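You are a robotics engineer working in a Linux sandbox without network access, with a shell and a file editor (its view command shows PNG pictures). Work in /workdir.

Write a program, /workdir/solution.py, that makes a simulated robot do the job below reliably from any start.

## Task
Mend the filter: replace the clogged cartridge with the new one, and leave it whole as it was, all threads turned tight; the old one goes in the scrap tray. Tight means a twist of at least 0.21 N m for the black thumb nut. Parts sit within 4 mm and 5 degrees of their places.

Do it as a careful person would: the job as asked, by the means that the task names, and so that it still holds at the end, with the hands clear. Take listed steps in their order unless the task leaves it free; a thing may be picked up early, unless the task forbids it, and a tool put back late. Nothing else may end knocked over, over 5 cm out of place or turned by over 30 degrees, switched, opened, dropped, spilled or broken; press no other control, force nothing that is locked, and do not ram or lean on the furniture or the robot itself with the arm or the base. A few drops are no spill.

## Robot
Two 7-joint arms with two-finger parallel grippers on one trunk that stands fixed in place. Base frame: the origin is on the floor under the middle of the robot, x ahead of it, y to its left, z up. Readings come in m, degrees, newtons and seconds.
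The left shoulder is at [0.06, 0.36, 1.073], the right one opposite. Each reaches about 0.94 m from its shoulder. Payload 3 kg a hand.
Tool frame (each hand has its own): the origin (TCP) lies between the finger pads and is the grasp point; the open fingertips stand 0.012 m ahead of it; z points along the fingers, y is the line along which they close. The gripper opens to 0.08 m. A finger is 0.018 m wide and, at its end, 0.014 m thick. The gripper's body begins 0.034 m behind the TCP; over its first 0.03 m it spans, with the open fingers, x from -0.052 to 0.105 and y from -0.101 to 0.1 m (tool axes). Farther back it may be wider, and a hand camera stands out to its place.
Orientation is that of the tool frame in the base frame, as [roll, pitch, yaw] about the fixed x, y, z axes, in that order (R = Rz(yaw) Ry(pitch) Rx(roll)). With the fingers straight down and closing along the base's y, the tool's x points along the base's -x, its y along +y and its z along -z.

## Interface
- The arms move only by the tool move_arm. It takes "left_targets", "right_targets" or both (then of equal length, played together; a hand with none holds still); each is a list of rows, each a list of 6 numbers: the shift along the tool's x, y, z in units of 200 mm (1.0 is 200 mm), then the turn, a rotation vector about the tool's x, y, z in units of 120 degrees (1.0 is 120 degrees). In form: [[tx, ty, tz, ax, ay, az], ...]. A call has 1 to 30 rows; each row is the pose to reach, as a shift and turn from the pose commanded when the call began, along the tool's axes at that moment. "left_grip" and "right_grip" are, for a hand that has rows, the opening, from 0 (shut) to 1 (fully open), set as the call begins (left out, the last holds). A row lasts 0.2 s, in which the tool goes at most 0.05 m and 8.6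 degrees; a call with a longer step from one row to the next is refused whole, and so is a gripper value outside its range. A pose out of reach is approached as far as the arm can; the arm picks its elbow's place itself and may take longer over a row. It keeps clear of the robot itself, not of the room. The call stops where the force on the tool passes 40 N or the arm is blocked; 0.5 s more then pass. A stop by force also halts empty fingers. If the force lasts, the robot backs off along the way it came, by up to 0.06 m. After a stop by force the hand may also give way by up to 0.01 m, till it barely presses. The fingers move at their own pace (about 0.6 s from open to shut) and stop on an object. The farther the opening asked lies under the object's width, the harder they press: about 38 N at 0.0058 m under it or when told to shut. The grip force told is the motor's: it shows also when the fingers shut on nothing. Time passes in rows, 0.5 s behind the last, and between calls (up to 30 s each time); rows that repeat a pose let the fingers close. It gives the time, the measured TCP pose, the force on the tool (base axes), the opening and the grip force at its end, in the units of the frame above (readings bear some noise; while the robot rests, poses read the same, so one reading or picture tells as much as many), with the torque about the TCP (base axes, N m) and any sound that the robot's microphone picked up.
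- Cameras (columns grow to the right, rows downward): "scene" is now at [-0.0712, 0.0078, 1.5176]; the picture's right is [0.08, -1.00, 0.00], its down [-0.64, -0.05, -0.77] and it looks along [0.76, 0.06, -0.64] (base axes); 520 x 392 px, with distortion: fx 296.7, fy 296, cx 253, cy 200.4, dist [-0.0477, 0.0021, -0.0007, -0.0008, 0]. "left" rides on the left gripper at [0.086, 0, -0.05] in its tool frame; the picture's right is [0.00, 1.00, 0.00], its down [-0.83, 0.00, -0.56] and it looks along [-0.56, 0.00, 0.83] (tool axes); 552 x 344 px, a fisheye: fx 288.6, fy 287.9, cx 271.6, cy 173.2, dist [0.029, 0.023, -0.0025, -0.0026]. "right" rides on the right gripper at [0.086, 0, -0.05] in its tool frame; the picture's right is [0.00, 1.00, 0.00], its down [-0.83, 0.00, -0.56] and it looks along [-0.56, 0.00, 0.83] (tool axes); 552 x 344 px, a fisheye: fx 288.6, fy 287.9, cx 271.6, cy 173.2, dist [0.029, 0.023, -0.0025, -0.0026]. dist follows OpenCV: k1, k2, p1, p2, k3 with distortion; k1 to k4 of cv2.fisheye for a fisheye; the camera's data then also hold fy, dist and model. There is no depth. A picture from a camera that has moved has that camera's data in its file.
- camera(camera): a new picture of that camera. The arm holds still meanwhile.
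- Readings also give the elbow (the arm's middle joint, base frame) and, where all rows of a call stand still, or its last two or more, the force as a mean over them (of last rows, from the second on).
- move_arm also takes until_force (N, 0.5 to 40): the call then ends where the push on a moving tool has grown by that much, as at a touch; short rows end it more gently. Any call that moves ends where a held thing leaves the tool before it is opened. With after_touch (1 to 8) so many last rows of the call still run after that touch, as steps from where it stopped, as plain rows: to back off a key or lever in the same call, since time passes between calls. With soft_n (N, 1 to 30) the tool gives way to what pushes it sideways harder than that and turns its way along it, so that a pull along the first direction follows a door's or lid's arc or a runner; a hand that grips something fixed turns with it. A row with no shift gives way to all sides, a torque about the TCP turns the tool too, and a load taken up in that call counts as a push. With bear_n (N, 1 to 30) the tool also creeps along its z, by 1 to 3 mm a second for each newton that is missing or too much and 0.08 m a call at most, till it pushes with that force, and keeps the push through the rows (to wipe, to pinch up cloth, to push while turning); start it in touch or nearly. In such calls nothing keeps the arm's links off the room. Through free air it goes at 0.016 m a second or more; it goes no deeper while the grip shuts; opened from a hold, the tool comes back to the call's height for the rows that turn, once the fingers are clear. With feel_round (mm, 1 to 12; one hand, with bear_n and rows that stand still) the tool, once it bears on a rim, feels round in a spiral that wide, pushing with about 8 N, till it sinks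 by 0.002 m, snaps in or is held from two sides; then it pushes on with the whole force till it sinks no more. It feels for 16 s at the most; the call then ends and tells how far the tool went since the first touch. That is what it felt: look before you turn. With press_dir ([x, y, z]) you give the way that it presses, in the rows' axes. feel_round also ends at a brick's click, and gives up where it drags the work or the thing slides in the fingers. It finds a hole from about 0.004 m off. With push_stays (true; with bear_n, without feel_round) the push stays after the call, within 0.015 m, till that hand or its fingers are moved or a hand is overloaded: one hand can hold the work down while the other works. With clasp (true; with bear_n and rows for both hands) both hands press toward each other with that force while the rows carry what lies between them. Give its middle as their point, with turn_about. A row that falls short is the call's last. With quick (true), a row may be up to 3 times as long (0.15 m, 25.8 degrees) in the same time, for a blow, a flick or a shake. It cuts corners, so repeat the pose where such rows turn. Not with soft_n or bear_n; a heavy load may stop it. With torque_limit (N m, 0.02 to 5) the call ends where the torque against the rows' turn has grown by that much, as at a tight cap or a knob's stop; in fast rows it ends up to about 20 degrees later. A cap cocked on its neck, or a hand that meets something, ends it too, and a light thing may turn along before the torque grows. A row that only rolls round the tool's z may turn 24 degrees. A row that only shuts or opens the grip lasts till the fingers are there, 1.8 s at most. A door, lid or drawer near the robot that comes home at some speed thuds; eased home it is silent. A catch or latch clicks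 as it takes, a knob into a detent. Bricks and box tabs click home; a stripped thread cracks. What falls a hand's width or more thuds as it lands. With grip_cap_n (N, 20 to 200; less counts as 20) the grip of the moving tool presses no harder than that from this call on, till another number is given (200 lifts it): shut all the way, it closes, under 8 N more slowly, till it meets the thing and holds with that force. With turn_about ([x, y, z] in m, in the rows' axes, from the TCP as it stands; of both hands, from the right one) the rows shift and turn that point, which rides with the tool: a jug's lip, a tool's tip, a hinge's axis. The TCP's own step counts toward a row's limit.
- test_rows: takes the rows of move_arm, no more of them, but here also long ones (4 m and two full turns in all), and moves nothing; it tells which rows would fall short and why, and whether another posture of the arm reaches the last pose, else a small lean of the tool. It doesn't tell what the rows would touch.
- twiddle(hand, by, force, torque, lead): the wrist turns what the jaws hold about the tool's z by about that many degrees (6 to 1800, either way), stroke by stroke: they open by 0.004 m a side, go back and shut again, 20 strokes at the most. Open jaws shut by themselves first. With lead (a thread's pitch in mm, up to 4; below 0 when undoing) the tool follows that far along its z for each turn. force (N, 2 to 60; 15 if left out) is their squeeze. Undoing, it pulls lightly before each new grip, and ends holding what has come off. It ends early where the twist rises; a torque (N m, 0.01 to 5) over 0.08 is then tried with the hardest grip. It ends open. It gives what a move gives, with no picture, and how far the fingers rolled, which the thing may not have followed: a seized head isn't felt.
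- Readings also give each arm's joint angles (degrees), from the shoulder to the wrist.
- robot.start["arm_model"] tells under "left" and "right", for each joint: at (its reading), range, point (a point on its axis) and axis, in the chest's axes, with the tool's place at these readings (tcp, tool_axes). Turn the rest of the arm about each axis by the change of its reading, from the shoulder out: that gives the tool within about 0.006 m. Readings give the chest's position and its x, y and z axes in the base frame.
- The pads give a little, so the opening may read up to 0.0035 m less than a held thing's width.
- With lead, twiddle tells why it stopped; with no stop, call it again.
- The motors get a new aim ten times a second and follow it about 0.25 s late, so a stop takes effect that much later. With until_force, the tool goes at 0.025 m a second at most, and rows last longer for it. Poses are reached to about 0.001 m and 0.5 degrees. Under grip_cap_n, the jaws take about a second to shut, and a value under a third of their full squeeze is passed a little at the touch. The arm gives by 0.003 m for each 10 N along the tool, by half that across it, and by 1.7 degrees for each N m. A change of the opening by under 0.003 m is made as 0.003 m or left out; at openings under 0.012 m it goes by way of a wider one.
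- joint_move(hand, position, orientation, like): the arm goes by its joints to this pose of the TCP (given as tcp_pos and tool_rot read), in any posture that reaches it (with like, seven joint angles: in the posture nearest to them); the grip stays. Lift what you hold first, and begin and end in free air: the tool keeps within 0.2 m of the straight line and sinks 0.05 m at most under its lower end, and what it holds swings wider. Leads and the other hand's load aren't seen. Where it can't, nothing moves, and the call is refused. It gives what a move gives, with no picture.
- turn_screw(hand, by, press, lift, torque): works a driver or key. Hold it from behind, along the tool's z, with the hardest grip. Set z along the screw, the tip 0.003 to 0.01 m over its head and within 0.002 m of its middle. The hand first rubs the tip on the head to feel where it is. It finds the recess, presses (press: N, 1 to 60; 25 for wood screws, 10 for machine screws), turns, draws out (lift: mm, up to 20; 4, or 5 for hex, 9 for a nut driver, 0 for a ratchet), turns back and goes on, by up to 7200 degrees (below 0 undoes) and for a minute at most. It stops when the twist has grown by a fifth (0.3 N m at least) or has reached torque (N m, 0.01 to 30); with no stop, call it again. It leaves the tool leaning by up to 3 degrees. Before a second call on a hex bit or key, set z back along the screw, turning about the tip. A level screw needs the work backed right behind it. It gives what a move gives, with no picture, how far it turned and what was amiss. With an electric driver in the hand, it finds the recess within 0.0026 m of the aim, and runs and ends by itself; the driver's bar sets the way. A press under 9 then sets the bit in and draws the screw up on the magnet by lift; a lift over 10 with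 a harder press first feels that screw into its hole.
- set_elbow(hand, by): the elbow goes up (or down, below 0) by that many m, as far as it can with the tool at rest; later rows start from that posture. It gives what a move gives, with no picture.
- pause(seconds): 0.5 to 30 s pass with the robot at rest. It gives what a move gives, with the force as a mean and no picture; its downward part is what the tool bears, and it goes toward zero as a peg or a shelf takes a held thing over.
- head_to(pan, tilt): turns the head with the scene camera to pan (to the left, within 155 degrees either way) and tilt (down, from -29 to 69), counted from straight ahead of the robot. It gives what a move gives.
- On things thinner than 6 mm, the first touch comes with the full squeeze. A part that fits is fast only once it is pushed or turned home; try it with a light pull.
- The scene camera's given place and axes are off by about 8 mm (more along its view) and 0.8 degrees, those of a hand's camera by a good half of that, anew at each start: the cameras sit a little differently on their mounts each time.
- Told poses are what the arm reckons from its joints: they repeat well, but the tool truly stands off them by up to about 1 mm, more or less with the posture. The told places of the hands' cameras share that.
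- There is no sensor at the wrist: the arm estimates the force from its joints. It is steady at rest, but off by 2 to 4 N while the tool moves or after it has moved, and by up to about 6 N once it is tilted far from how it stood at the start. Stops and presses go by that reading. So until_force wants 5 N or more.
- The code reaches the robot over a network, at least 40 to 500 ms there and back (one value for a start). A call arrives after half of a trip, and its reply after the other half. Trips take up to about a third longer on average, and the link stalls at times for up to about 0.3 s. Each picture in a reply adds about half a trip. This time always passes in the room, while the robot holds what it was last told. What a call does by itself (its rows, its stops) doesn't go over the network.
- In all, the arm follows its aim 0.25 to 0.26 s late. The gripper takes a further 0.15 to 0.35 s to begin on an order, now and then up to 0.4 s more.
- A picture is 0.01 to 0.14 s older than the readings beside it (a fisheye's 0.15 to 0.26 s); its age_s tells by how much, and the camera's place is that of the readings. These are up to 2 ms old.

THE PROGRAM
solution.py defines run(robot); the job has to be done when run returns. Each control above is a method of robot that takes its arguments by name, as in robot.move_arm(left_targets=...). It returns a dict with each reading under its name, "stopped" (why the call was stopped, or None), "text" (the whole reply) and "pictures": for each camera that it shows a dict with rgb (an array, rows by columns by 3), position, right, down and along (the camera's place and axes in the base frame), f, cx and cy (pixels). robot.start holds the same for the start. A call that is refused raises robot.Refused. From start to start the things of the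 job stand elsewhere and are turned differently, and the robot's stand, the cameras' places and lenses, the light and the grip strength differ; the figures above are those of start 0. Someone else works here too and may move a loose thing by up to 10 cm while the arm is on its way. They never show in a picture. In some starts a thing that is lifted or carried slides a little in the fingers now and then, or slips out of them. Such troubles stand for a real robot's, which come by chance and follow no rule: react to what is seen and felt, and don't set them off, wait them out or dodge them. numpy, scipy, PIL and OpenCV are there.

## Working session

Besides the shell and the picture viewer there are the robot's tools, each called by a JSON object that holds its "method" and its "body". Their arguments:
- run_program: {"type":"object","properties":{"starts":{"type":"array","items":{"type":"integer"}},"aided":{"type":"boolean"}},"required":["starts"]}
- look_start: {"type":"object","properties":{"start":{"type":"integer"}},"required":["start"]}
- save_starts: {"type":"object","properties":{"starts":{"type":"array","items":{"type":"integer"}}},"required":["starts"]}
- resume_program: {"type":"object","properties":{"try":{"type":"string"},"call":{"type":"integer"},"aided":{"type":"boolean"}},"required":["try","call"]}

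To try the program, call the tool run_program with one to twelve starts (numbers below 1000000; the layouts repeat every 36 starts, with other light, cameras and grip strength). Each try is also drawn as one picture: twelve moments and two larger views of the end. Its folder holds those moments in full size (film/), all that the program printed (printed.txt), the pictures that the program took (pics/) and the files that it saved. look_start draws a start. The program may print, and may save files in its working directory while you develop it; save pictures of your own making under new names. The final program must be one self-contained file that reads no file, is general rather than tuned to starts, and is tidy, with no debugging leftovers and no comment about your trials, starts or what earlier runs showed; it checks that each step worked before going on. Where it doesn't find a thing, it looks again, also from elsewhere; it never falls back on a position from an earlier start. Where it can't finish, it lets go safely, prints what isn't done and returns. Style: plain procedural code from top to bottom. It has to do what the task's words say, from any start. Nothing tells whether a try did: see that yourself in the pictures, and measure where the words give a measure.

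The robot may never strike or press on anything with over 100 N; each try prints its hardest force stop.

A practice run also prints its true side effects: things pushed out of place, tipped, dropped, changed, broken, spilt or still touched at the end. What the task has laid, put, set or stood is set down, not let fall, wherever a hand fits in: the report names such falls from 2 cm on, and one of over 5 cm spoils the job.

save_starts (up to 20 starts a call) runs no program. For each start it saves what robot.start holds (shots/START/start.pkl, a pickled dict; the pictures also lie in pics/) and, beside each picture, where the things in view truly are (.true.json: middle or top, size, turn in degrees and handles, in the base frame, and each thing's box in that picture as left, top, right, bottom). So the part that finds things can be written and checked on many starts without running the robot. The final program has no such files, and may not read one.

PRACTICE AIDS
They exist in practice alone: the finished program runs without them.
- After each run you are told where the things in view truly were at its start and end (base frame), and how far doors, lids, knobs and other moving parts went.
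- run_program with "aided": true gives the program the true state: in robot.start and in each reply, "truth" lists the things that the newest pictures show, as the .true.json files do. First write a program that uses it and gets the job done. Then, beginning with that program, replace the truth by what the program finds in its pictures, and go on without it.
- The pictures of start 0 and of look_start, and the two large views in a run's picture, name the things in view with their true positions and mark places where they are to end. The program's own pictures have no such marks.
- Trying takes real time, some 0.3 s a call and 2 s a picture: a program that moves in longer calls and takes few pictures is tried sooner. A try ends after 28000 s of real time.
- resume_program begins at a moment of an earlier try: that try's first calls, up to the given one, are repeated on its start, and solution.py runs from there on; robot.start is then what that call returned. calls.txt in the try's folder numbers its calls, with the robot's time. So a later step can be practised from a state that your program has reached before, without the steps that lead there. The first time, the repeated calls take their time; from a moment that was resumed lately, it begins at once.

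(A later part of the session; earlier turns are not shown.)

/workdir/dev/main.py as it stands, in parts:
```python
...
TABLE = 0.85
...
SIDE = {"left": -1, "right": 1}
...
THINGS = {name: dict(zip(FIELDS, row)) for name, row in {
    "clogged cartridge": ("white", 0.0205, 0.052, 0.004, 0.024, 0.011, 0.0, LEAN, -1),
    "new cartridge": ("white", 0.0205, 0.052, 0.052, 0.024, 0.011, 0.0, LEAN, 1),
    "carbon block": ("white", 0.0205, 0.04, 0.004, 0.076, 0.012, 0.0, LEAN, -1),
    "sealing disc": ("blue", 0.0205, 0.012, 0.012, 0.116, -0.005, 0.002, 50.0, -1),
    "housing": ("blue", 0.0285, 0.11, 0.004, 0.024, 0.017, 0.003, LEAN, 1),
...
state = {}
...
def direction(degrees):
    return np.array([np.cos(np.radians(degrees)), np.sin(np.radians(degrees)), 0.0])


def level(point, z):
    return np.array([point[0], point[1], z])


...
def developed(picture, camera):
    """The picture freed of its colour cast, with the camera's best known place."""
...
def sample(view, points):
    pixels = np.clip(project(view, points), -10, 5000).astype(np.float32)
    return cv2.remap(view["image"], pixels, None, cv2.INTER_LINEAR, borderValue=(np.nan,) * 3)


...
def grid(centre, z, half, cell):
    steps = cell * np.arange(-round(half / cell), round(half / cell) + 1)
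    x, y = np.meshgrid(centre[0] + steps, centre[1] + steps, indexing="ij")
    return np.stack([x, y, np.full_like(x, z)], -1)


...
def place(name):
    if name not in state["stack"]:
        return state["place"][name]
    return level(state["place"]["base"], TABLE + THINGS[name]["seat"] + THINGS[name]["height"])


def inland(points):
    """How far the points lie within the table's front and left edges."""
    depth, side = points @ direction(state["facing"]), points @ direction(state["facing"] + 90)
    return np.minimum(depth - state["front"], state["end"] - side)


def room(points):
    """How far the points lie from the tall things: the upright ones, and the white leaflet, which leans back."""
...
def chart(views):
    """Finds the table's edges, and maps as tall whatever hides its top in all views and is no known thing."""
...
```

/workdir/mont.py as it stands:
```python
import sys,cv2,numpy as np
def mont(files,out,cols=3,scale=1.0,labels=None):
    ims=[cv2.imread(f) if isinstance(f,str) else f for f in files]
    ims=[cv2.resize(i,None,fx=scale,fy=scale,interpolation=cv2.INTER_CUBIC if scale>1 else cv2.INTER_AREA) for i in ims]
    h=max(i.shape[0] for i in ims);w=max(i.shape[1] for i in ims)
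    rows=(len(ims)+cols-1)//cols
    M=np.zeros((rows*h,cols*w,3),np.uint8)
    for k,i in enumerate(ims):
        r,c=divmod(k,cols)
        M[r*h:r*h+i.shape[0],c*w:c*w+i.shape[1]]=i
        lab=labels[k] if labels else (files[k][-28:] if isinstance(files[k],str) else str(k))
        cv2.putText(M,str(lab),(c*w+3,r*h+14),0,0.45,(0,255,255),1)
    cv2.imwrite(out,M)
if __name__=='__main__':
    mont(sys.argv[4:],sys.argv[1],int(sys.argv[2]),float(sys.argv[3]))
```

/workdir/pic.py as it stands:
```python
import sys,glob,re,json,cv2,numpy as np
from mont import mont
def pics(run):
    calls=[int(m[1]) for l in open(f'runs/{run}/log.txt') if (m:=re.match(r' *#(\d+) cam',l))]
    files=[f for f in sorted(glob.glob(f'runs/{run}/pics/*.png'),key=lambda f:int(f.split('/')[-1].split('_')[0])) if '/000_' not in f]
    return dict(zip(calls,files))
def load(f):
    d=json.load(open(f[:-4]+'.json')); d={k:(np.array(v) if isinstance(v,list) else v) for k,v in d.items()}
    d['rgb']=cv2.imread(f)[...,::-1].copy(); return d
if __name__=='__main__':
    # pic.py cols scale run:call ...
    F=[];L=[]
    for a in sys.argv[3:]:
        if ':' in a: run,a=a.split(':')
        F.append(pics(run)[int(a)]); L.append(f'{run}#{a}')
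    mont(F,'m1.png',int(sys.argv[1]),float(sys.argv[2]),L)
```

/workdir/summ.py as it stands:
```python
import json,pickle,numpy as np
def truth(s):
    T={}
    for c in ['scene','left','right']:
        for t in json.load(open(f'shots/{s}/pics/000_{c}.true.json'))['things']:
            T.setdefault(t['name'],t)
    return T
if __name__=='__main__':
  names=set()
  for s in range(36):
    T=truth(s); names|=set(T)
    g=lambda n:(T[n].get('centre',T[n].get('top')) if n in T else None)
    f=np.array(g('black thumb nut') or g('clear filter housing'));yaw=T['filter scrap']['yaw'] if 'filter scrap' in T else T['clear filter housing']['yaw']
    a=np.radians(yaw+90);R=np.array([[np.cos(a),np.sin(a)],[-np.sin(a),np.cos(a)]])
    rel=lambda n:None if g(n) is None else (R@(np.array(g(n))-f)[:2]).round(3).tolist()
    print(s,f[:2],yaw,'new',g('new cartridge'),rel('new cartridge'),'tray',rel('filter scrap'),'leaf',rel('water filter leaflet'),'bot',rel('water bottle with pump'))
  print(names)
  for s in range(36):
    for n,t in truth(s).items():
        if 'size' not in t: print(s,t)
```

{"method": "run_program", "body": {"starts": [0,13,19,21,24,26,28,35], "aided": true}}

```text
start 0: the program ran to its end; ended at 421 s after 121 calls; force stops 0; side effects: none; picture: runs/010_start0/film.png
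truly, at the start (base frame, m): new cartridge middle [0.807, -0.16, 0.876], turned -47.0 degrees; black carbon block middle [0.754, -0.024, 0.946], turned -45.0 degrees; blue sealing disc middle [0.754, -0.024, 0.972], turned -45.0 degrees; clear filter housing middle [0.754, -0.024, 0.929], turned -45.0 degrees; black thumb nut middle [0.754, -0.024, 0.993], turned -45.0 degrees; clogged cartridge middle [0.754, -0.024, 0.9], turned -45.0 degrees; filter scrap top [0.627, 0.153, 0.854], turned -45.0 degrees; scrap tray middle [0.627, 0.153, 0.863], turned -45.0 degrees; water filter base middle [0.754, -0.024, 0.925], turned -45.0 degrees
truly, at the end (base frame, m): new cartridge middle [0.807, -0.16, 0.876], turned -47.0 degrees; black carbon block middle [0.775, 0.32, 0.87], turned -32.0 degrees; blue sealing disc middle [0.514, 0.081, 0.856], turned -35.0 degrees; clear filter housing middle [0.575, 0.021, 0.905], turned -40.0 degrees; black thumb nut middle [0.664, -0.084, 0.859], turned -101.0 degrees; clogged cartridge middle [0.754, -0.024, 0.9], turned -45.0 degrees; filter scrap top [0.627, 0.153, 0.854], turned -45.0 degrees; water filter leaflet middle [0.93, 0.097, 0.983], turned -48.0 degrees; scrap tray middle [0.627, 0.153, 0.863], turned -45.0 degrees; water filter base middle [0.754, -0.024, 0.925], turned -45.0 degrees
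truly, parts that move: top beach drawer slides from 0 (shut) to 290 (open) mm: 0 at the start, 0 to 0 on the way, 0 at the end; second beach drawer slides from 0 (shut) to 290 (open) mm: 0 at the start, 0 to 0 on the way, 0 at the end
The filter is not mended: something is in the left hand's way. On the rod: clogged cartridge.

start 13: the program ran to its end; ended at 445 s after 141 calls; force stops 2, the hardest at 44 N; side effects: none; picture: runs/010_start13/film.png
truly, at the start (base frame, m): new cartridge middle [0.795, -0.185, 0.876], turned -42.0 degrees; black carbon block middle [0.716, 0.1, 0.946], turned -90.0 degrees; blue sealing disc middle [0.716, 0.1, 0.972], turned -90.0 degrees; clear filter housing middle [0.716, 0.1, 0.929], turned -90.0 degrees; black thumb nut middle [0.716, 0.1, 0.993], turned -90.0 degrees; clogged cartridge middle [0.716, 0.1, 0.9], turned -90.0 degrees; filter scrap top [0.751, 0.315, 0.854], turned -90.0 degrees; water bottle with pump middle [0.798, -0.37, 1.09], turned -90.0 degrees; scrap tray middle [0.751, 0.315, 0.863], turned -90.0 degrees; water filter base middle [0.716, 0.1, 0.925], turned -90.0 degrees
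truly, at the end (base frame, m): new cartridge middle [0.795, -0.185, 0.876], turned -42.0 degrees; black carbon block middle [0.625, 0.249, 0.87], turned -116.0 degrees; blue sealing disc middle [0.641, 0.19, 0.856], turned -92.0 degrees; clear filter housing middle [0.625, -0.079, 0.905], turned -99.0 degrees; black thumb nut middle [0.642, -0.004, 0.859], turned -83.0 degrees; clogged cartridge middle [0.749, 0.316, 0.88], turned -84.0 degrees; filter scrap top [0.751, 0.315, 0.854], turned -90.0 degrees; water bottle with pump middle [0.799, -0.37, 1.09], turned -90.0 degrees; water bottle pump middle [0.837, -0.37, 1.365], slid to -0.0 (shut 0.0, open 0.022); scrap tray middle [0.751, 0.315, 0.863], turned -90.0 degrees; water filter leaflet middle [0.913, 0.079, 0.983], turned -92.0 degrees; water filter base middle [0.716, 0.1, 0.925], turned -90.0 degrees; top table linen drawer middle [0.729, -0.35, 0.704], slid to 0.0 (shut 0.0, open 0.29)
truly, parts that move: top beach drawer slides from 0 (shut) to 290 (open) mm: 0 at the start, 0 to 0 on the way, 0 at the end; top table linen drawer slides from 0 (shut) to 290 (open) mm: 0 at the start, 0 to 0 on the way, 0 at the end; second beach drawer slides from 0 (shut) to 290 (open) mm: 0 at the start, 0 to 0 on the way, 0 at the end; water bottle pump slides from 0 (shut) to 22 (open) mm: -0 at the start, -0 to -0 on the way, -0 at the end
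The filter is not mended: something is in the right hand's way. On the rod: nothing.

start 19: the program ran to its end; ended at 87 s after 41 calls; force stops 1, the hardest at 52 N; side effects: none; picture: runs/010_start19/film.png
truly, at the start (base frame, m): new cartridge middle [0.747, -0.201, 0.876], turned -135.0 degrees; black carbon block middle [0.716, 0.0, 0.946], turned -90.0 degrees; blue sealing disc middle [0.716, 0.0, 0.972], turned -90.0 degrees; clear filter housing middle [0.716, 0.0, 0.929], turned -90.0 degrees; black thumb nut middle [0.716, 0.0, 0.993], turned -90.0 degrees; clogged cartridge middle [0.716, 0.0, 0.9], turned -90.0 degrees; filter scrap top [0.751, 0.215, 0.854], turned -90.0 degrees; scrap tray middle [0.751, 0.215, 0.863], turned -90.0 degrees; water bottle with pump middle [0.798, -0.47, 1.09], turned -90.0 degrees
truly, at the end (base frame, m): new cartridge middle [0.747, -0.201, 0.876], turned -135.0 degrees; black carbon block middle [0.716, 0.0, 0.946], turned -90.0 degrees; clear filter housing middle [0.716, 0.0, 0.929], turned -90.0 degrees; black thumb nut middle [0.716, 0.0, 0.993], turned -90.0 degrees; clogged cartridge middle [0.716, 0.0, 0.9], turned -90.0 degrees; filter scrap top [0.751, 0.215, 0.854], turned -90.0 degrees; water filter base middle [0.716, 0.0, 0.925], turned -90.0 degrees; water filter leaflet middle [0.925, 0.017, 0.983], turned -93.0 degrees; scrap tray middle [0.751, 0.215, 0.863], turned -90.0 degrees; top beach drawer middle [0.729, 0.05, 0.704], slid to 0.0 (shut 0.0, open 0.29)
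truly, parts that move: top beach drawer slides from 0 (shut) to 290 (open) mm: 0 at the start, 0 to 0 on the way, 0 at the end
The filter is not mended: something is in the right hand's way. On the rod: clogged cartridge, carbon block, sealing disc, housing, thumb nut.

start 21: the program ran to its end; ended at 435 s after 143 calls; force stops 0; side effects: none; picture: runs/010_start21/film.png
truly, at the start (base frame, m): new cartridge middle [0.679, -0.188, 0.876], turned -44.0 degrees; black carbon block middle [0.716, -0.05, 0.946], turned -90.0 degrees; blue sealing disc middle [0.716, -0.05, 0.972], turned -90.0 degrees; clear filter housing middle [0.716, -0.05, 0.929], turned -90.0 degrees; black thumb nut middle [0.716, -0.05, 0.993], turned -90.0 degrees; clogged cartridge middle [0.716, -0.05, 0.9], turned -90.0 degrees; filter scrap top [0.751, 0.165, 0.854], turned -90.0 degrees; scrap tray middle [0.751, 0.165, 0.863], turned -90.0 degrees; water filter base middle [0.716, -0.05, 0.925], turned -90.0 degrees
truly, at the end (base frame, m): new cartridge middle [0.679, -0.188, 0.876], turned -44.0 degrees; black carbon block middle [0.618, 0.181, 0.87], turned -99.0 degrees; blue sealing disc middle [0.642, 0.041, 0.856], turned -82.0 degrees; clear filter housing middle [0.762, -0.2, 0.905], turned -103.0 degrees; black thumb nut middle [0.701, -0.289, 0.859], turned -89.0 degrees; clogged cartridge middle [0.716, -0.05, 0.9], turned -91.0 degrees; filter scrap top [0.751, 0.165, 0.854], turned -90.0 degrees; scrap tray middle [0.751, 0.165, 0.863], turned -90.0 degrees; water filter base middle [0.715, -0.05, 0.925], turned -91.0 degrees; water bottle with pump middle [0.798, -0.52, 1.09], turned -90.0 degrees; water filter leaflet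 middle [0.924, -0.024, 0.983], turned -92.0 degrees; top beach drawer middle [0.729, 0.0, 0.704], slid to 0.0 (shut 0.0, open 0.29)
truly, parts that move: top beach drawer slides from 0 (shut) to 290 (open) mm: 0 at the start, 0 to 0 on the way, 0 at the end; top table linen drawer slides from 0 (shut) to 290 (open) mm: 0 at the start, 0 to 0 on the way, 0 at the end; second table linen drawer slides from 0 (shut) to 290 (open) mm: 0 at the start, 0 to 0 on the way, 0 at the end; second beach drawer slides from 0 (shut) to 290 (open) mm: 0 at the start, 0 to 0 on the way, 0 at the end
The carbon block slipped out of the fingers.
The filter is not mended: the carbon block cannot be set down. On the rod: clogged cartridge.

start 24: the program ran to its end; ended at 865 s after 309 calls; force stops 0; side effects: none; picture: runs/010_start24/film.png
truly, at the start (base frame, m): new cartridge middle [0.804, -0.06, 0.876], turned -54.0 degrees; black carbon block middle [0.766, 0.1, 0.946], turned -90.0 degrees; blue sealing disc middle [0.766, 0.1, 0.972], turned -90.0 degrees; clear filter housing middle [0.766, 0.1, 0.929], turned -90.0 degrees; black thumb nut middle [0.766, 0.1, 0.993], turned -90.0 degrees; clogged cartridge middle [0.766, 0.1, 0.9], turned -90.0 degrees; filter scrap top [0.801, 0.315, 0.854], turned -90.0 degrees; water bottle with pump middle [0.848, -0.37, 1.09], turned -90.0 degrees; water filter base middle [0.766, 0.1, 0.925], turned -90.0 degrees
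truly, at the end (base frame, m): new cartridge middle [0.766, 0.099, 0.9], turned -49.0 degrees; black carbon block middle [0.766, 0.099, 0.946], turned -90.0 degrees; blue sealing disc middle [0.766, 0.099, 0.972], turned -92.0 degrees; clear filter housing middle [0.766, 0.099, 0.929], turned -90.0 degrees; black thumb nut middle [0.766, 0.1, 0.993], turned -117.0 degrees; clogged cartridge middle [0.8, 0.318, 0.88], turned -83.0 degrees; filter scrap top [0.801, 0.315, 0.854], turned -90.0 degrees; water filter base middle [0.766, 0.1, 0.925], turned -91.0 degrees; water filter leaflet middle [0.979, 0.054, 0.983], turned -89.0 degrees; scrap tray middle [0.801, 0.315, 0.863], turned -90.0 degrees; top beach drawer middle [0.779, 0.15, 0.704], slid to 0.0 (shut 0.0, open 0.29); water bottle with pump middle [0.848, -0.37, 1.09], turned -90.0 degrees
truly, parts that move: top beach drawer slides from 0 (shut) to 290 (open) mm: 0 at the start, 0 to 0 on the way, 0 at the end; water bottle pump slides from 0 (shut) to 22 (open) mm: -0 at the start, -0 to -0 on the way, -0 at the end; top table linen drawer slides from 0 (shut) to 290 (open) mm: 0 at the start, 0 to 0 on the way, 0 at the end; second beach drawer slides from 0 (shut) to 290 (open) mm: 0 at the start, 0 to 0 on the way, 0 at the end; second table linen drawer slides from 0 (shut) to 290 (open) mm: 0 at the start, 0 to 0 on the way, 0 at the end
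The filter is mended.

start 26: the program ran to its end; ended at 426 s after 125 calls; force stops 0; side effects: none; picture: runs/010_start26/film.png
truly, at the start (base frame, m): new cartridge middle [0.753, -0.19, 0.876], turned 119.0 degrees; black carbon block middle [0.716, -0.05, 0.946], turned -90.0 degrees; blue sealing disc middle [0.716, -0.05, 0.972], turned -90.0 degrees; clear filter housing middle [0.716, -0.05, 0.929], turned -90.0 degrees; black thumb nut middle [0.716, -0.05, 0.993], turned -90.0 degrees; clogged cartridge middle [0.716, -0.05, 0.9], turned -90.0 degrees; filter scrap top [0.751, 0.165, 0.854], turned -90.0 degrees; scrap tray middle [0.751, 0.165, 0.863], turned -90.0 degrees; water bottle with pump middle [0.798, -0.52, 1.09], turned -90.0 degrees
truly, at the end (base frame, m): new cartridge middle [0.753, -0.19, 0.876], turned 119.0 degrees; black carbon block middle [0.641, 0.144, 0.87], turned -86.0 degrees; blue sealing disc middle [0.64, 0.04, 0.856], turned -81.0 degrees; clear filter housing middle [0.671, -0.364, 0.905], turned -116.0 degrees; black thumb nut middle [0.641, -0.17, 0.859], turned -147.0 degrees; clogged cartridge middle [0.716, -0.05, 0.9], turned -90.0 degrees; filter scrap top [0.751, 0.165, 0.854], turned -90.0 degrees; scrap tray middle [0.751, 0.165, 0.863], turned -90.0 degrees; water filter base middle [0.716, -0.05, 0.925], turned -90.0 degrees; water bottle with pump middle [0.798, -0.52, 1.09], turned -90.0 degrees; water filter leaflet middle [0.924, -0.051, 0.983], turned -91.0 degrees; top beach drawer middle [0.729, 0.0, 0.704], slid to 0.0 (shut 0.0, open 0.29); water bottle pump middle [0.836, -0.52, 1.365], slid to -0.0 (shut 0.0, open 0.022)
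truly, parts that move: top beach drawer slides from 0 (shut) to 290 (open) mm: 0 at the start, 0 to 0 on the way, 0 at the end; top table linen drawer slides from 0 (shut) to 290 (open) mm: 0 at the start, 0 to 0 on the way, 0 at the end; second beach drawer slides from 0 (shut) to 290 (open) mm: 0 at the start, 0 to 0 on the way, 0 at the end; second table linen drawer slides from 0 (shut) to 290 (open) mm: 0 at the start, 0 to 0 on the way, 0 at the end; water bottle pump slides from 0 (shut) to 22 (open) mm: -0 at the start, -0 to -0 on the way, -0 at the end
The filter is not mended: the carbon block cannot be set down. On the rod: clogged cartridge.

start 28: the program ran to its end; ended at 349 s after 81 calls; force stops 0; side effects: botellon is still touched; picture: runs/010_start28/film.png
truly, at the start (base frame, m): new cartridge middle [0.782, -0.143, 0.876], turned -158.0 degrees; black carbon block middle [0.716, 0.05, 0.946], turned -90.0 degrees; blue sealing disc middle [0.716, 0.05, 0.972], turned -90.0 degrees; clear filter housing middle [0.716, 0.05, 0.929], turned -90.0 degrees; black thumb nut middle [0.716, 0.05, 0.993], turned -90.0 degrees; clogged cartridge middle [0.716, 0.05, 0.9], turned -90.0 degrees; filter scrap top [0.751, 0.265, 0.854], turned -90.0 degrees; scrap tray middle [0.751, 0.265, 0.863], turned -90.0 degrees; water filter base middle [0.716, 0.05, 0.925], turned -90.0 degrees
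truly, at the end (base frame, m): new cartridge middle [0.782, -0.143, 0.876], turned -158.0 degrees; black carbon block middle [0.716, 0.05, 0.946], turned -90.0 degrees; blue sealing disc middle [0.716, 0.05, 0.972], turned -90.0 degrees; clear filter housing middle [0.811, 0.029, 0.879], turned -173.0 degrees; black thumb nut middle [0.641, -0.071, 0.859], turned -72.0 degrees; clogged cartridge middle [0.716, 0.05, 0.9], turned -90.0 degrees; filter scrap top [0.751, 0.265, 0.854], turned -90.0 degrees; water filter base middle [0.716, 0.05, 0.925], turned -90.0 degrees; water filter leaflet middle [0.936, 0.132, 0.983], turned -90.0 degrees; top beach drawer middle [0.729, 0.1, 0.704], slid to 0.0 (shut 0.0, open 0.29); scrap tray middle [0.751, 0.265, 0.863], turned -90.0 degrees; water bottle with pump middle [0.798, -0.42, 1.09], turned -90.0 degrees
truly, parts that move: water bottle pump slides from 0 (shut) to 22 (open) mm: -0 at the start, -0 to -0 on the way, -0 at the end; top beach drawer slides from 0 (shut) to 290 (open) mm: 0 at the start, 0 to 0 on the way, 0 at the end; top table linen drawer slides from 0 (shut) to 290 (open) mm: 0 at the start, 0 to 0 on the way, 0 at the end; second beach drawer slides from 0 (shut) to 290 (open) mm: 0 at the start, 0 to 0 on the way, 0 at the end
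The filter is not mended: something is in the right hand's way. On the rod: clogged cartridge, carbon block, sealing disc.

start 35: the program ran to its end; ended at 831 s after 302 calls; force stops 0; side effects: none; picture: runs/010_start35/film.png
truly, at the start (base frame, m): new cartridge middle [0.728, -0.078, 0.876], turned -145.0 degrees; black carbon block middle [0.716, 0.1, 0.946], turned -90.0 degrees; blue sealing disc middle [0.716, 0.1, 0.972], turned -90.0 degrees; clear filter housing middle [0.716, 0.1, 0.929], turned -90.0 degrees; black thumb nut middle [0.716, 0.1, 0.993], turned -90.0 degrees; clogged cartridge middle [0.716, 0.1, 0.9], turned -90.0 degrees; filter scrap top [0.751, 0.315, 0.854], turned -90.0 degrees; water bottle with pump middle [0.798, -0.37, 1.09], turned -90.0 degrees
truly, at the end (base frame, m): new cartridge middle [0.715, 0.1, 0.9], turned -146.0 degrees; black carbon block middle [0.715, 0.099, 0.946], turned -91.0 degrees; blue sealing disc middle [0.715, 0.099, 0.972], turned -91.0 degrees; clear filter housing middle [0.715, 0.1, 0.929], turned -91.0 degrees; black thumb nut middle [0.715, 0.1, 0.993], turned -59.0 degrees; clogged cartridge middle [0.749, 0.314, 0.88], turned -84.0 degrees; filter scrap top [0.751, 0.315, 0.854], turned -90.0 degrees; water filter base middle [0.715, 0.1, 0.925], turned -91.0 degrees; water filter leaflet middle [0.926, 0.096, 0.983], turned -86.0 degrees; scrap tray middle [0.751, 0.315, 0.863], turned -90.0 degrees; top beach drawer middle [0.729, 0.15, 0.704], slid to 0.0 (shut 0.0, open 0.29); water bottle with pump middle [0.798, -0.37, 1.09], turned -90.0 degrees; water bottle pump middle [0.836, -0.37, 1.365], slid to -0.0 (shut 0.0, open 0.022)
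truly, parts that move: top beach drawer slides from 0 (shut) to 290 (open) mm: 0 at the start, 0 to 0 on the way, 0 at the end; second beach drawer slides from 0 (shut) to 290 (open) mm: 0 at the start, 0 to 0 on the way, 0 at the end; top table linen drawer slides from 0 (shut) to 290 (open) mm: 0 at the start, 0 to 0 on the way, 0 at the end; water bottle pump slides from 0 (shut) to 22 (open) mm: -0 at the start, -0 to -0 on the way, -0 at the end
The filter is mended.
```

```bash
cd /workdir; echo == 19; python3 lg.py 010_start19 f 10 45 | grep -v "spot tray\|spot new\|fit housing\|chart" | cut -c1-210; echo == 28;  python3 lg.py 010_start28 f 58 90 | cut -c1-210
```

```text
== 19
 > calibrate right
  #11 mv R rows=12 t=28 [0.6391 -0.0445 1.0896] h28.4 l56.9 gap79.9 F [1,-1,0] J [25,13,0,103,-159,-8,-22]
  #13 cam right   = spot base [0.7144 0.0020 0.8675]  err(-1.6 2.0)
  #14 mv R rows=7 t=32 [0.6995 -0.0242 1.0601] h60.7 l57.1 gap79.9 F [-1,-1,0] J [-13,48,47,70,-165,-31,-62]
  #16 cam right   = fit base [0.7136 0.0001 0.8675] r67.07 err(-2.4 0.1)
  #17 mv R rows=6 t=36 [0.7144 -0.0001 1.1008] h28.9 l57.0 gap79.9 F [1,-1,2] J [37,30,-18,78,-144,-19,-31]
  #19 cam right   = fit base [0.7134 0.0009 0.8675] r66.98 err(-2.6 0.9)
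  #20 mv R rows=7 t=40 [0.6825 0.0030 1.0606] h-3.3 l57.0 gap79.9 F [3,-1,1] J [78,58,-71,71,-155,-32,34]
  #22 cam right   = fit base [0.7150 0.0022 0.8675] r67.04 err(-1.0 2.2)
 < calibrate {'right': [1.8,2.5,5.0,6.5,1.8,3.1]} [0.7159 0.0001 0.8675] 1 0.564 0.296
 > calibrate left
  > rest right
   #23 mv R rows=14 t=45 [0.5245 -0.3124 1.1033] h-0.9 l56.7 gap79.9 F [2,-1,2] J [164,22,-161,139,-163,-6,-10]  right hand out of reach,approached as far as the arm can: row 11 (row 11: joint 1,5 at its end (1
  #24 mv L rows=12 t=48 [0.6308 0.0262 1.0912] h-16.5 l57.3 gap79.9 F [-2,2,2] J [39,8,-15,116,-102,6,-72]
  #26 cam left   = spot base [0.7124 -0.0032 0.8675]  err(-3.6 -3.2)
  #27 mv L rows=6 t=52 [0.6827 -0.0116 1.0600] h15.3 l56.7 gap79.9 F [-1,2,3] J [48,22,-13,103,-71,40,-76]
  #29 cam left   = fit base [0.7155 -0.0039 0.8675] r64.63 err(-0.5 -3.9)
  #30 mv L rows=7 t=56 [0.7160 -0.0041 1.1003] h-17.0 l57.4 gap79.9 F [-3,1,1] J [35,21,-12,102,-76,3,-96]
  #32 cam left   = fit base [0.7136 -0.0034 0.8675] r64.84 err(-2.4 -3.4)
  #33 mv L rows=6 t=59 [0.6934 0.0195 1.0600] h-48.8 l56.7 gap79.9 F [-1,0,0] J [-32,42,58,109,-72,-2,-153]
  #35 cam left   = fit base [0.7120 -0.0021 0.8675] r64.83 err(-4.0 -2.1)
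 < calibrate {'left': [-2.1,-0.9,-3.4,4.1,-5.3,0.7],'right': [1.8,2.5,5.0,6.5,1.8,3.1]} [0.7154 -0.0001 0.8675] 1 0.564 0.296
> unscrew right
 > reach_nut right 1.002
  > rest right
   #36 mv R rows=2 t=74 [0.5225 -0.3165 1.1054] h-1.5 l56.8 gap79.9 F [3,-1,1] J [163,23,-161,139,-164,-6,-9]  right hand out of reach,approached as far as the arm can: row 1 (row 1: joint 1,5 at its end (1 is 
  #37 joint_move R position=(0.500,-0.360,1.110) orientation=(180,0,180) like=(5,-10,5,120) t=80 [0.5000 -0.3601 1.1102] h-180.1 l-0.1 gap79.9 F [1,2,3] J [2,-20,-2,134,-1,66,1]
  #38 mv R rows=1 grip=0.675 t=81 [0.5001 -0.3601 1.1101] h-180.1 l-0.1 gap54.1 F [1,2,3] J [2,-20,-2,134,-1,66,1]
  #39 mv R rows=15 t=84 [0.6858 -0.0573 1.0497] h-195.5 l-2.1 gap54.1 F [0,-2,0] J [15,25,12,89,-4,62,43] STOP:r13 the force on the tool passed its limit at 52 N (the readings are from after the
  #40 mv R rows=3 uf=12 t=86 [0.6903 -0.0517 1.0532] h-195.9 l-2.1 gap54.1 F [-2,-2,2] J [17,27,12,85,-5,66,45] STOP:r1 force (hand on the other arm);
 ! reach_nut Stuck("something is in the right hand's way")
! unscrew Stuck("something is in the right hand's way")
> give_up
#41 mv R rows=3 t=87 [0.6898 -0.0520 1.1071] h-196.0 l-1.9 gap54.1 F [-3,-5,-2] J [18,27,11,76,-7,76,46]
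END t=87
== 28
   #58 mv L rows=1 uf=9 t=310 [0.6413 -0.0704 0.8646] h109.9 l-0.0 gap31.2 F [0,0,2] J [25,46,15,83,-13,53,-26]
   #59 mv L rows=1 grip=0.675 t=311 [0.6412 -0.0704 0.8646] h109.9 l-0.0 gap54.2 F [0,0,2] J [25,46,15,83,-13,53,-26]
   #60 mv L rows=3 t=312 [0.6411 -0.0703 0.9090] h109.9 l-0.0 gap54.2 F [0,-1,0] J [24,42,16,82,-12,57,-27]
  < set_down True
 < park True
> carry housing park
 > take housing right
  #61 mv R rows=1 grip=0.988 t=313 [0.5004 -0.3603 1.1093] h-0.1 l57.0 gap80.0 F [0,-1,4] J [4,-27,-13,146,-145,-5,-44]
  > rest left
   #62 mv L rows=7 t=315 [0.6416 -0.0698 1.1105] h109.9 l-0.0 gap54.2 F [0,-2,1] J [25,34,17,65,-10,82,-29]
   #63 mv L rows=24 t=320 [0.4986 0.3595 1.1092] h0.3 l56.7 gap54.2 F [-1,1,1] J [9,-30,-21,151,-125,-3,-68]
  #64 mv R rows=16 t=324 [0.7132 0.0486 1.0335] h31.7 l57.0 gap80.0 F [-1,0,2] J [34,36,-10,78,-138,-12,-40]
  #66 cam right   = spot base [0.7162 0.0503 0.8675]  err(0.2 0.3)
  #67 mv R rows=1 t=326 [0.7137 0.0485 1.0342] h32.2 l57.1 gap80.0 F [-1,0,2] J [33,36,-8,78,-138,-12,-40]
  #68 mv R rows=3 uf=14 t=330 [0.7132 0.0485 0.9671] h32.2 l57.0 gap80.0 F [1,1,4] J [21,40,8,82,-145,-2,-42]
  #70 cam right   = fit housing [0.7161 0.0500 0.9840] r29.02 err(0.1 -0.0)
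  #71 mv R rows=1 grip=0.000 t=332 [0.7136 0.0484 0.9676] h32.0 l56.8 gap56.9 F [0,0,2] J [22,40,7,82,-144,-3,-42]
 < take True
 > lift
  #72 mv R rows=18 t=337 [0.7124 0.0488 1.1069] h31.9 l57.1 gap56.9 F [2,-1,0] J [46,37,-29,70,-134,-24,-34]
 > park
  = parking_place housing [0.7912 -0.0547 0.9600]
  > set_down [0.7912 -0.0547 0.9600] False
   #73 mv R rows=5 t=339 [0.7674 -0.0291 1.1063] h42.6 l57.4 gap56.9 F [0,0,0] J [7,46,21,51,-164,-32,-37]  right hand out of reach,approached as far as the arm can: row 4 (row 4: joint 5,6 at its end (1 is at 
   #74 mv R rows=6 t=341 [0.7853 -0.0491 0.9798] h46.3 l56.7 gap56.9 F [-2,4,1] J [1,56,21,58,-141,-26,-70] STOP:r6 the arm was blockedeasured one
   #75 mv R rows=1 uf=12 t=342 [0.7850 -0.0468 0.9819] h46.9 l57.7 gap56.9 F [1,2,2] J [0,56,23,59,-141,-25,-72] STOP:r1 the arm was blockedeasured one
  ! set_down Stuck("something is in the right hand's way")
 ! park Stuck("something is in the right hand's way")
! carry Stuck("something is in the right hand's way")
> give_up
 > park
  = parking_place housing [0.7912 -0.0547 0.9600]
  > set_down [0.7912 -0.0547 0.9600] False
   #76 mv R rows=1 t=343 [0.7854 -0.0458 0.9793] h47.1 l57.5 gap56.9 F [0,0,-1] J [0,57,22,58,-141,-26,-72] STOP:r1 the arm was blockedeasured one
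   #77 mv R rows=1 uf=12 t=344 [0.7854 -0.0443 0.9759] h47.5 l57.5 gap56.9 F [0,2,0] J [0,57,22,58,-141,-26,-72] STOP:r1 the arm was blocked (forearm on something outside)
  ! set_down Stuck("something is in the right hand's way")
 ! park Stuck("something is in the right hand's way")
 #78 mv R rows=4 uf=8 t=345 [0.7849 -0.0448 0.9676] h47.3 l57.5 gap56.9 F [0,1,2] J [0,58,23,58,-140,-25,-74] STOP:r1 the arm was blockedeasured one
 #79 mv R rows=1 grip=0.988 t=347 [0.7849 -0.0450 0.9686] h47.2 l57.5 gap79.2 F [0,0,2] J [0,58,23,58,-140,-25,-73]
 #80 mv R rows=3 t=348 [0.7847 -0.0442 0.9757] h47.3 l57.5 gap79.2 F [0,1,2] J [0,57,22,58,-140,-26,-73] STOP:r2 the arm was blockedeasured one
#81 mv R rows=7 t=349 [0.7839 -0.0449 0.9914] h47.3 l57.5 gap79.2 F [1,1,2] J [1,56,20,57,-140,-28,-71] STOP:r3 the arm was blockedeasured one
END t=349
```

```bash
cd /workdir; ls runs/010_start28/film; python3 -c "
import cv2;print(cv2.imread('runs/010_start28/film.png').shape)"; echo == 0; python3 lg.py 010_start0 f 98 125 | cut -c1-200 | tail -28; echo == 13; python3 lg.py 010_start13 f 130 145 | cut -c1-200
```

```text
00_0s.png
01_11s.png
02_21s.png
03_32s.png
04_42s.png
05_55s.png
06_79s.png
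07_92s.png
08_170s.png
09_297s.png
10_330s.png
11_349s.png
(1000, 1280, 3)
== 0
  #109 mv L rows=1 grip=0.000 t=399 [0.7522 -0.0242 0.9536] h-29.1 l56.8 gap41.0 F [1,0,-1] J [9,45,18,81,-125,2,-69]
 < take True
 > lift
  #110 mv L rows=11 t=402 [0.7527 -0.0239 1.0419] h-29.1 l56.8 gap41.0 F [1,0,-2] J [16,35,6,89,-82,-5,-105]
 > park
  = parking_place block [0.7527 0.3060 0.8900]
  > set_down [0.7527 0.3060 0.8900] False
   #111 mv L rows=2 t=405 [0.7170 -0.0600 1.0413] h-29.0 l56.7 gap41.0 F [1,1,-1] J [23,32,3,91,-92,-2,-92]
   #112 mv L rows=12 t=408 [0.7159 0.2705 1.0425] h-22.5 l57.0 gap40.3 F [1,1,-1] J [-51,31,56,106,-144,-5,-69]
   #113 mv L rows=2 t=409 [0.7520 0.3057 1.0422] h-22.1 l57.1 gap40.3 F [0,1,-2] J [-44,35,46,96,-142,-11,-72]
   #114 mv L rows=5 t=411 [0.7553 0.3060 0.9525] h-22.4 l57.1 gap40.3 F [1,1,-1] J [-52,51,55,100,-144,2,-86] STOP:r5 the arm was blocked (forearm on something outside)
   #115 mv L rows=2 uf=12 t=412 [0.7582 0.3067 0.9534] h-22.5 l57.7 gap40.3 F [1,2,-1] J [-52,52,56,100,-145,2,-86] STOP:r1 the arm was blocked (forearm on something outside)
  ! set_down Stuck("something is in the left hand's way")
 ! park Stuck("something is in the left hand's way")
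! carry Stuck("something is in the left hand's way")
> give_up
 > park
  = parking_place block [0.7527 0.3060 0.8900]
  > set_down [0.7527 0.3060 0.8900] False
   #116 mv L rows=3 t=414 [0.7602 0.3079 0.9548] h-22.3 l58.3 gap40.3 F [0,1,-1] J [-52,52,57,100,-146,2,-86] STOP:r2 the arm was blocked (forearm on something outside)
   #117 mv L rows=3 uf=12 t=415 [0.7627 0.3089 0.9568] h-22.1 l58.9 gap40.3 F [2,1,1] J [-53,53,58,99,-146,3,-86] STOP:r1 the arm was blocked (forearm on something outside)
  ! set_down Stuck("something is in the left hand's way")
 ! park Stuck("something is in the left hand's way")
 #118 mv L rows=4 uf=8 t=416 [0.7641 0.3095 0.9571] h-22.0 l59.1 gap40.3 F [2,0,0] J [-53,53,58,99,-147,3,-86] STOP:r1 the arm was blocked (forearm on something outside)
 #119 mv L rows=1 grip=0.787 t=418 [0.7642 0.3096 0.9572] h-22.0 l59.2 gap63.3 F [0,1,-2] J [-53,54,58,99,-147,3,-86]
 #120 mv L rows=3 t=419 [0.7640 0.3103 1.0015] h-22.0 l58.9 gap63.3 F [0,1,-1] J [-51,46,54,98,-139,-3,-85]
#121 mv L rows=6 t=420 [0.7632 0.3098 1.1104] h-22.0 l59.0 gap63.3 F [2,0,-2] J [-32,27,29,91,-128,-20,-77]
END t=420
== 13
   #130 mv L rows=4 t=429 [0.7511 0.3153 0.9102] h-3.4 l56.8 gap41.0 F [-1,0,-3] J [-60,60,66,112,-144,30,-84]
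   #131 mv L rows=1 uf=9 t=431 [0.7506 0.3159 0.8952] h-4.0 l57.3 gap41.0 F [-1,-1,1] J [-59,62,65,111,-147,30,-83]
   #132 mv L rows=1 grip=0.787 t=432 [0.7506 0.3157 0.8942] h-3.9 l57.3 gap63.2 F [-1,-1,-2] J [-59,62,65,111,-147,30,-83]
   #133 mv L rows=3 t=433 [0.7509 0.3164 0.9383] h-3.9 l57.1 gap63.2 F [1,0,-3] J [-61,57,67,112,-140,29,-86]
  < set_down True
  > in_tray old left
   #134 mv L rows=4 t=434 [0.6902 0.3193 1.0303] h-3.3 l56.9 gap63.2 F [0,0,-2] J [-76,41,80,125,-128,24,-86]
   #136 cam left    = spot tray [0.7515 0.3144 0.8760]  err(0.5 -0.6)
   = spot old [0.7517 0.3154 0.9020]  err(2.7 -0.6)
  < in_tray True
 < discard True
> carry new thread_on
 > take new right
  #137 mv R rows=1 grip=0.787 t=437 [0.4996 -0.3595 1.1100] h0.1 l56.9 gap62.9 F [2,-1,0] J [-142,44,132,158,-107,17,-100]
  > rest left
   #138 mv L rows=8 t=440 [0.5000 0.3603 1.1103] h0.1 l57.1 gap63.2 F [-1,0,-2] J [-138,48,129,158,-107,22,-102]
  #139 mv R rows=13 t=442 [0.7074 -0.2386 0.9910] h9.0 l57.2 gap62.9 F [2,-1,-1] J [-58,40,69,119,-135,24,-77] STOP:r10 the force on the tool passed its limit at 44 N (the readings are from after th
  #140 mv R rows=4 uf=12 t=443 [0.7101 -0.2370 0.9889] h7.7 l57.8 gap62.9 F [1,0,0] J [-57,40,69,119,-135,26,-76] STOP:r1 the force on the tool passed its limit at 40 N (the readings are from after th
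 ! take Stuck("something is in the right hand's way")
! carry Stuck("something is in the right hand's way")
> give_up
#141 mv R rows=7 t=445 [0.7103 -0.2375 1.1096] h8.0 l57.5 gap62.9 F [2,-1,0] J [-64,23,73,117,-107,12,-92]
END t=445
```

View /workdir/runs/010_start28/film.png

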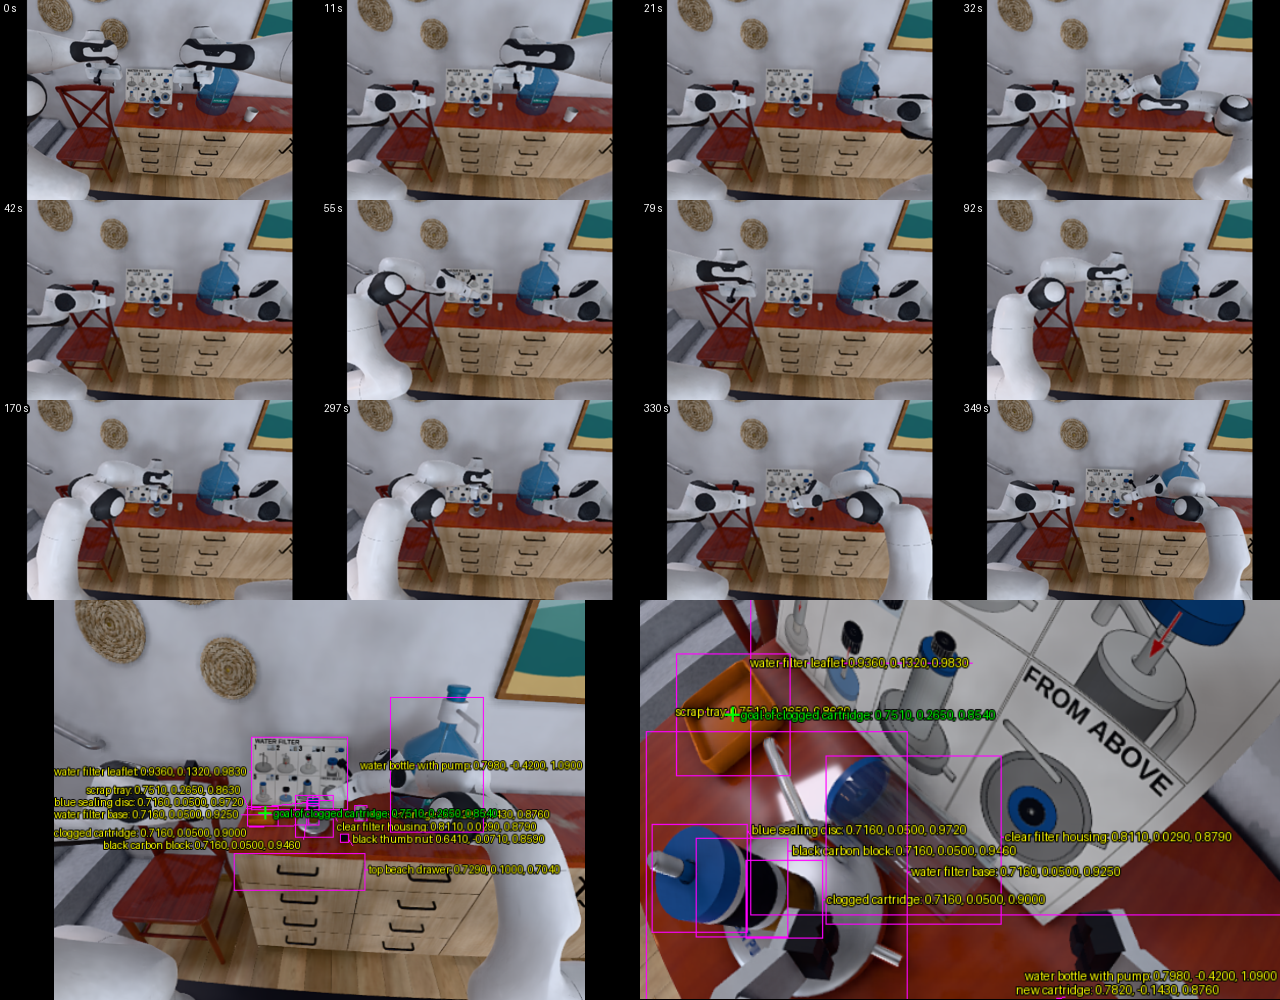

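```bash
cd /workdir; cat > dev/replay.py <<'E'
import sys; sys.path.insert(0,'dev'); sys.path.insert(0,'.')
from main import *
from pic import *
from summ import truth
import pickle
np.set_printoptions(precision=3,suppress=True,linewidth=200)
def survey_views(run):
    """state as after the survey of that run; returns views (start left/right/scene first)"""
    s=int(run.split('start')[1]); T=truth(s%36); T.setdefault('scrap tray',{'centre':T['filter scrap']['top']}); F=np.array(T['clear filter housing']['centre'])
    st=pickle.load(open(f'shots/{s%36}/start.pkl','rb'))
    state.clear(); state.update(reading=st,held=None,away=None,mount={c:np.zeros(6) for c in ('left','right','scene')},shoulder={h:np.array(st['arm_model'][h]['point'][0])+st['chest position'] for h in SIDE},stack=["clogged cartridge", "carbon block", "sealing disc", "housing", "thumb nut"])
    P=pics(run); cams=[]
    for l in open(f'runs/{run}/log.txt'):
        if m:=re.match(r" *< calibrate (\{.*\})",l): state['mount'].update({k:np.array(v)/1000 for k,v in eval(m[1]).items()})
        if m:=re.match(r' *#(\d+) cam (\w+)',l): cams.append((int(m[1]),m[2]))
        if l.startswith('> unscrew'): break
    V=[developed(load(f'runs/{run}/pics/000_{c}.png'),c) for c in ('scene','left','right')]+[developed(load(P[c]),h) for c,h in cams]
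    state['place']=dict.fromkeys(['base',*state['stack']],level(F,.8675))
    for n,tn in (('tray','scrap tray'),('new cartridge','new cartridge')): state['place'][n]=level(T[tn]['centre'],TABLE+THINGS[n]['height'])
    return V,F,T
def draw(view,F,pts=()):
    G=grid(F,.85,.6,.003); i=np.nan_to_num(sample(view,G)).clip(0,255).astype(np.uint8)[...,::-1].copy(); i[room(G)==0]//=3; i[room(G+[0,0,.1])==0,1]=0; i[abs(inland(G))<.0015]=(0,255,0)
    px=lambda p:(int((p[1]-G[0,0,1])/.003),int((p[0]-G[0,0,0])/.003))
    for n in state['place']: cv2.circle(i,px(place(n)),int(THINGS[n]['radius']/.003),(255,255,0),1)
    a=44 if abs(state['facing'])>20 else 0
    cv2.circle(i,px(F+.12*direction(a)-.47*direction(a+90)),45,(0,255,255),1)
    for p in pts: cv2.circle(i,px(p),0,(255,0,255),1)
    return i[::-1,::-1][70:290,70:].copy()
if __name__=='__main__':
    ims=[]
    for run in sys.argv[1:]:
        V,F,T=survey_views(run); chart(V[1:]); ims.append(draw(V[4],F))
    mont(ims,'m1.png',4,labels=sys.argv[1:])
E
python3 dev/replay.py 010_start{0,13,19,21,24,26,28,35}; cp m1.png m2.png; python3 pic.py 3 0.75 010_start13:10 010_start28:10 010_start35:10
```

```text
(no output)
```

View /workdir/m2.png

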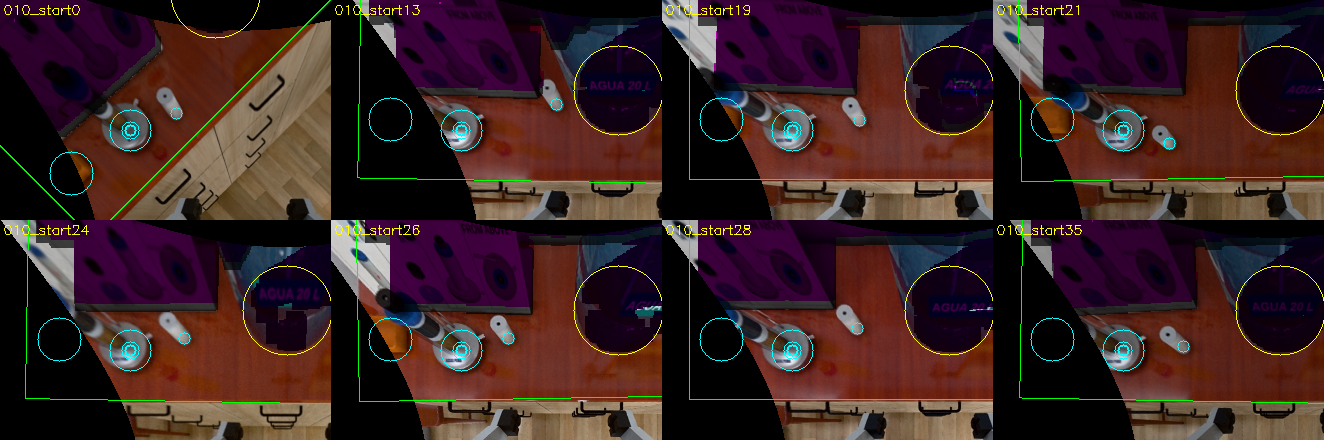

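View /workdir/m1.png

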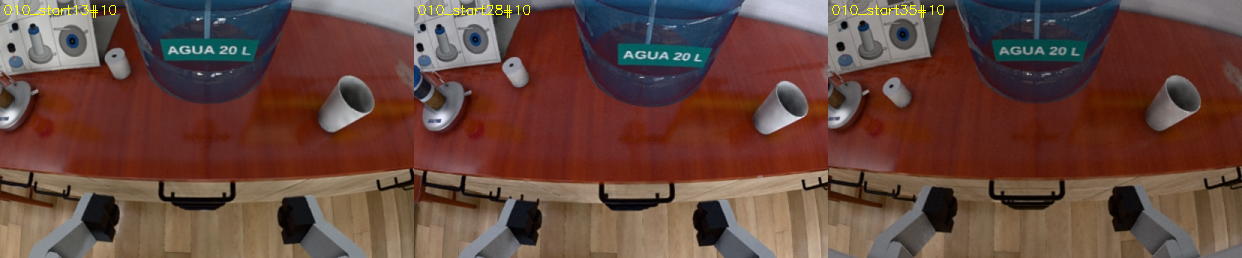

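```bash
cd /workdir; python3 - <<'E'
import json,glob
from summ import truth
import numpy as np
for s in range(36):
    T=truth(s)
    F=np.array(T['clear filter housing']['centre'])
    L=T.get('water filter leaflet'); n=np.array(T['new cartridge']['centre'])
    print(s,F[:2],(n-F)[:2].round(3), L and ((np.array(L['centre'])-F)[:2].round(3),L['size'],L['yaw'],L['tilt']),end=' ; ' if s%2==0 else '\n')
print({k:v for k,v in truth(13)['water bottle with pump'].items()})
E
python3 mont.py m1.png 2 1 shots/18/pics/000_right.png shots/18/pics/000_scene.png shots/13/pics/000_right.png shots/12/pics/000_right.png
```

```text
0 [ 0.754 -0.024] [ 0.053 -0.136] None ; 1 [ 0.716 -0.05 ] [ 0.058 -0.138] None
2 [ 0.766 -0.05 ] [-0.101 -0.172] (array([ 0.191, -0.034]), [0.42, 0.193, 0.265], -90.0, 0) ; 3 [0.716 0.   ] [ 0.024 -0.146] None
4 [ 0.716 -0.05 ] [-0.077 -0.206] None ; 5 [0.716 0.05 ] [ 0.004 -0.221] None
6 [0.766 0.05 ] [-0.078 -0.132] None ; 7 [ 0.716 -0.05 ] [-0.058 -0.149] None
8 [ 0.716 -0.05 ] [-0.056 -0.147] None ; 9 [0.766 0.1  ] [-0.094 -0.142] None
10 [ 0.716 -0.05 ] [ 0.044 -0.163] None ; 11 [0.716 0.1  ] [-0.051 -0.185] None
12 [ 0.716 -0.05 ] [ 0.001 -0.122] (array([ 0.197, -0.029]), [0.42, 0.193, 0.265], -90.0, 0) ; 13 [0.716 0.1  ] [ 0.079 -0.285] None
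14 [0.766 0.05 ] [ 0.034 -0.242] None ; 15 [0.766 0.05 ] [ 0.064 -0.265] None
16 [ 0.716 -0.05 ] [-0.064 -0.136] None ; 17 [ 0.716 -0.05 ] [-0.062 -0.163] None
18 [ 0.716 -0.05 ] [ 0.154 -0.266] None ; 19 [0.716 0.   ] [ 0.031 -0.201] None
20 [0.766 0.05 ] [-0.07  -0.153] None ; 21 [ 0.716 -0.05 ] [-0.037 -0.138] None
22 [0.766 0.1  ] [-0.093 -0.148] None ; 23 [ 0.716 -0.05 ] [-0.017 -0.188] None
24 [0.766 0.1  ] [ 0.038 -0.16 ] None ; 25 [0.716 0.1  ] [ 0.051 -0.149] (array([ 0.206, -0.043]), [0.42, 0.193, 0.265], -91.0, 0)
26 [ 0.716 -0.05 ] [ 0.037 -0.14 ] None ; 27 [0.716 0.05 ] [-0.071 -0.123] None
28 [0.716 0.05 ] [ 0.066 -0.193] None ; 29 [0.766 0.05 ] [-0.023 -0.127] None
30 [ 0.716 -0.05 ] [ 0.038 -0.128] None ; 31 [0.766 0.05 ] [ 0.055 -0.186] None
32 [0.716 0.05 ] [-0.001 -0.197] None ; 33 [0.716 0.05 ] [-0.056 -0.18 ] None
34 [ 0.716 -0.05 ] [-0.078 -0.191] None ; 35 [0.716 0.1  ] [ 0.012 -0.178] None
{'name': 'water bottle with pump', 'centre': [0.798, -0.37, 1.09], 'size': [0.27, 0.347, 0.48], 'yaw': -90.0, 'tilt': 0, 'foot_top_z': [0.85, 1.33], 'box': [349, 108, 459, 228]}
```

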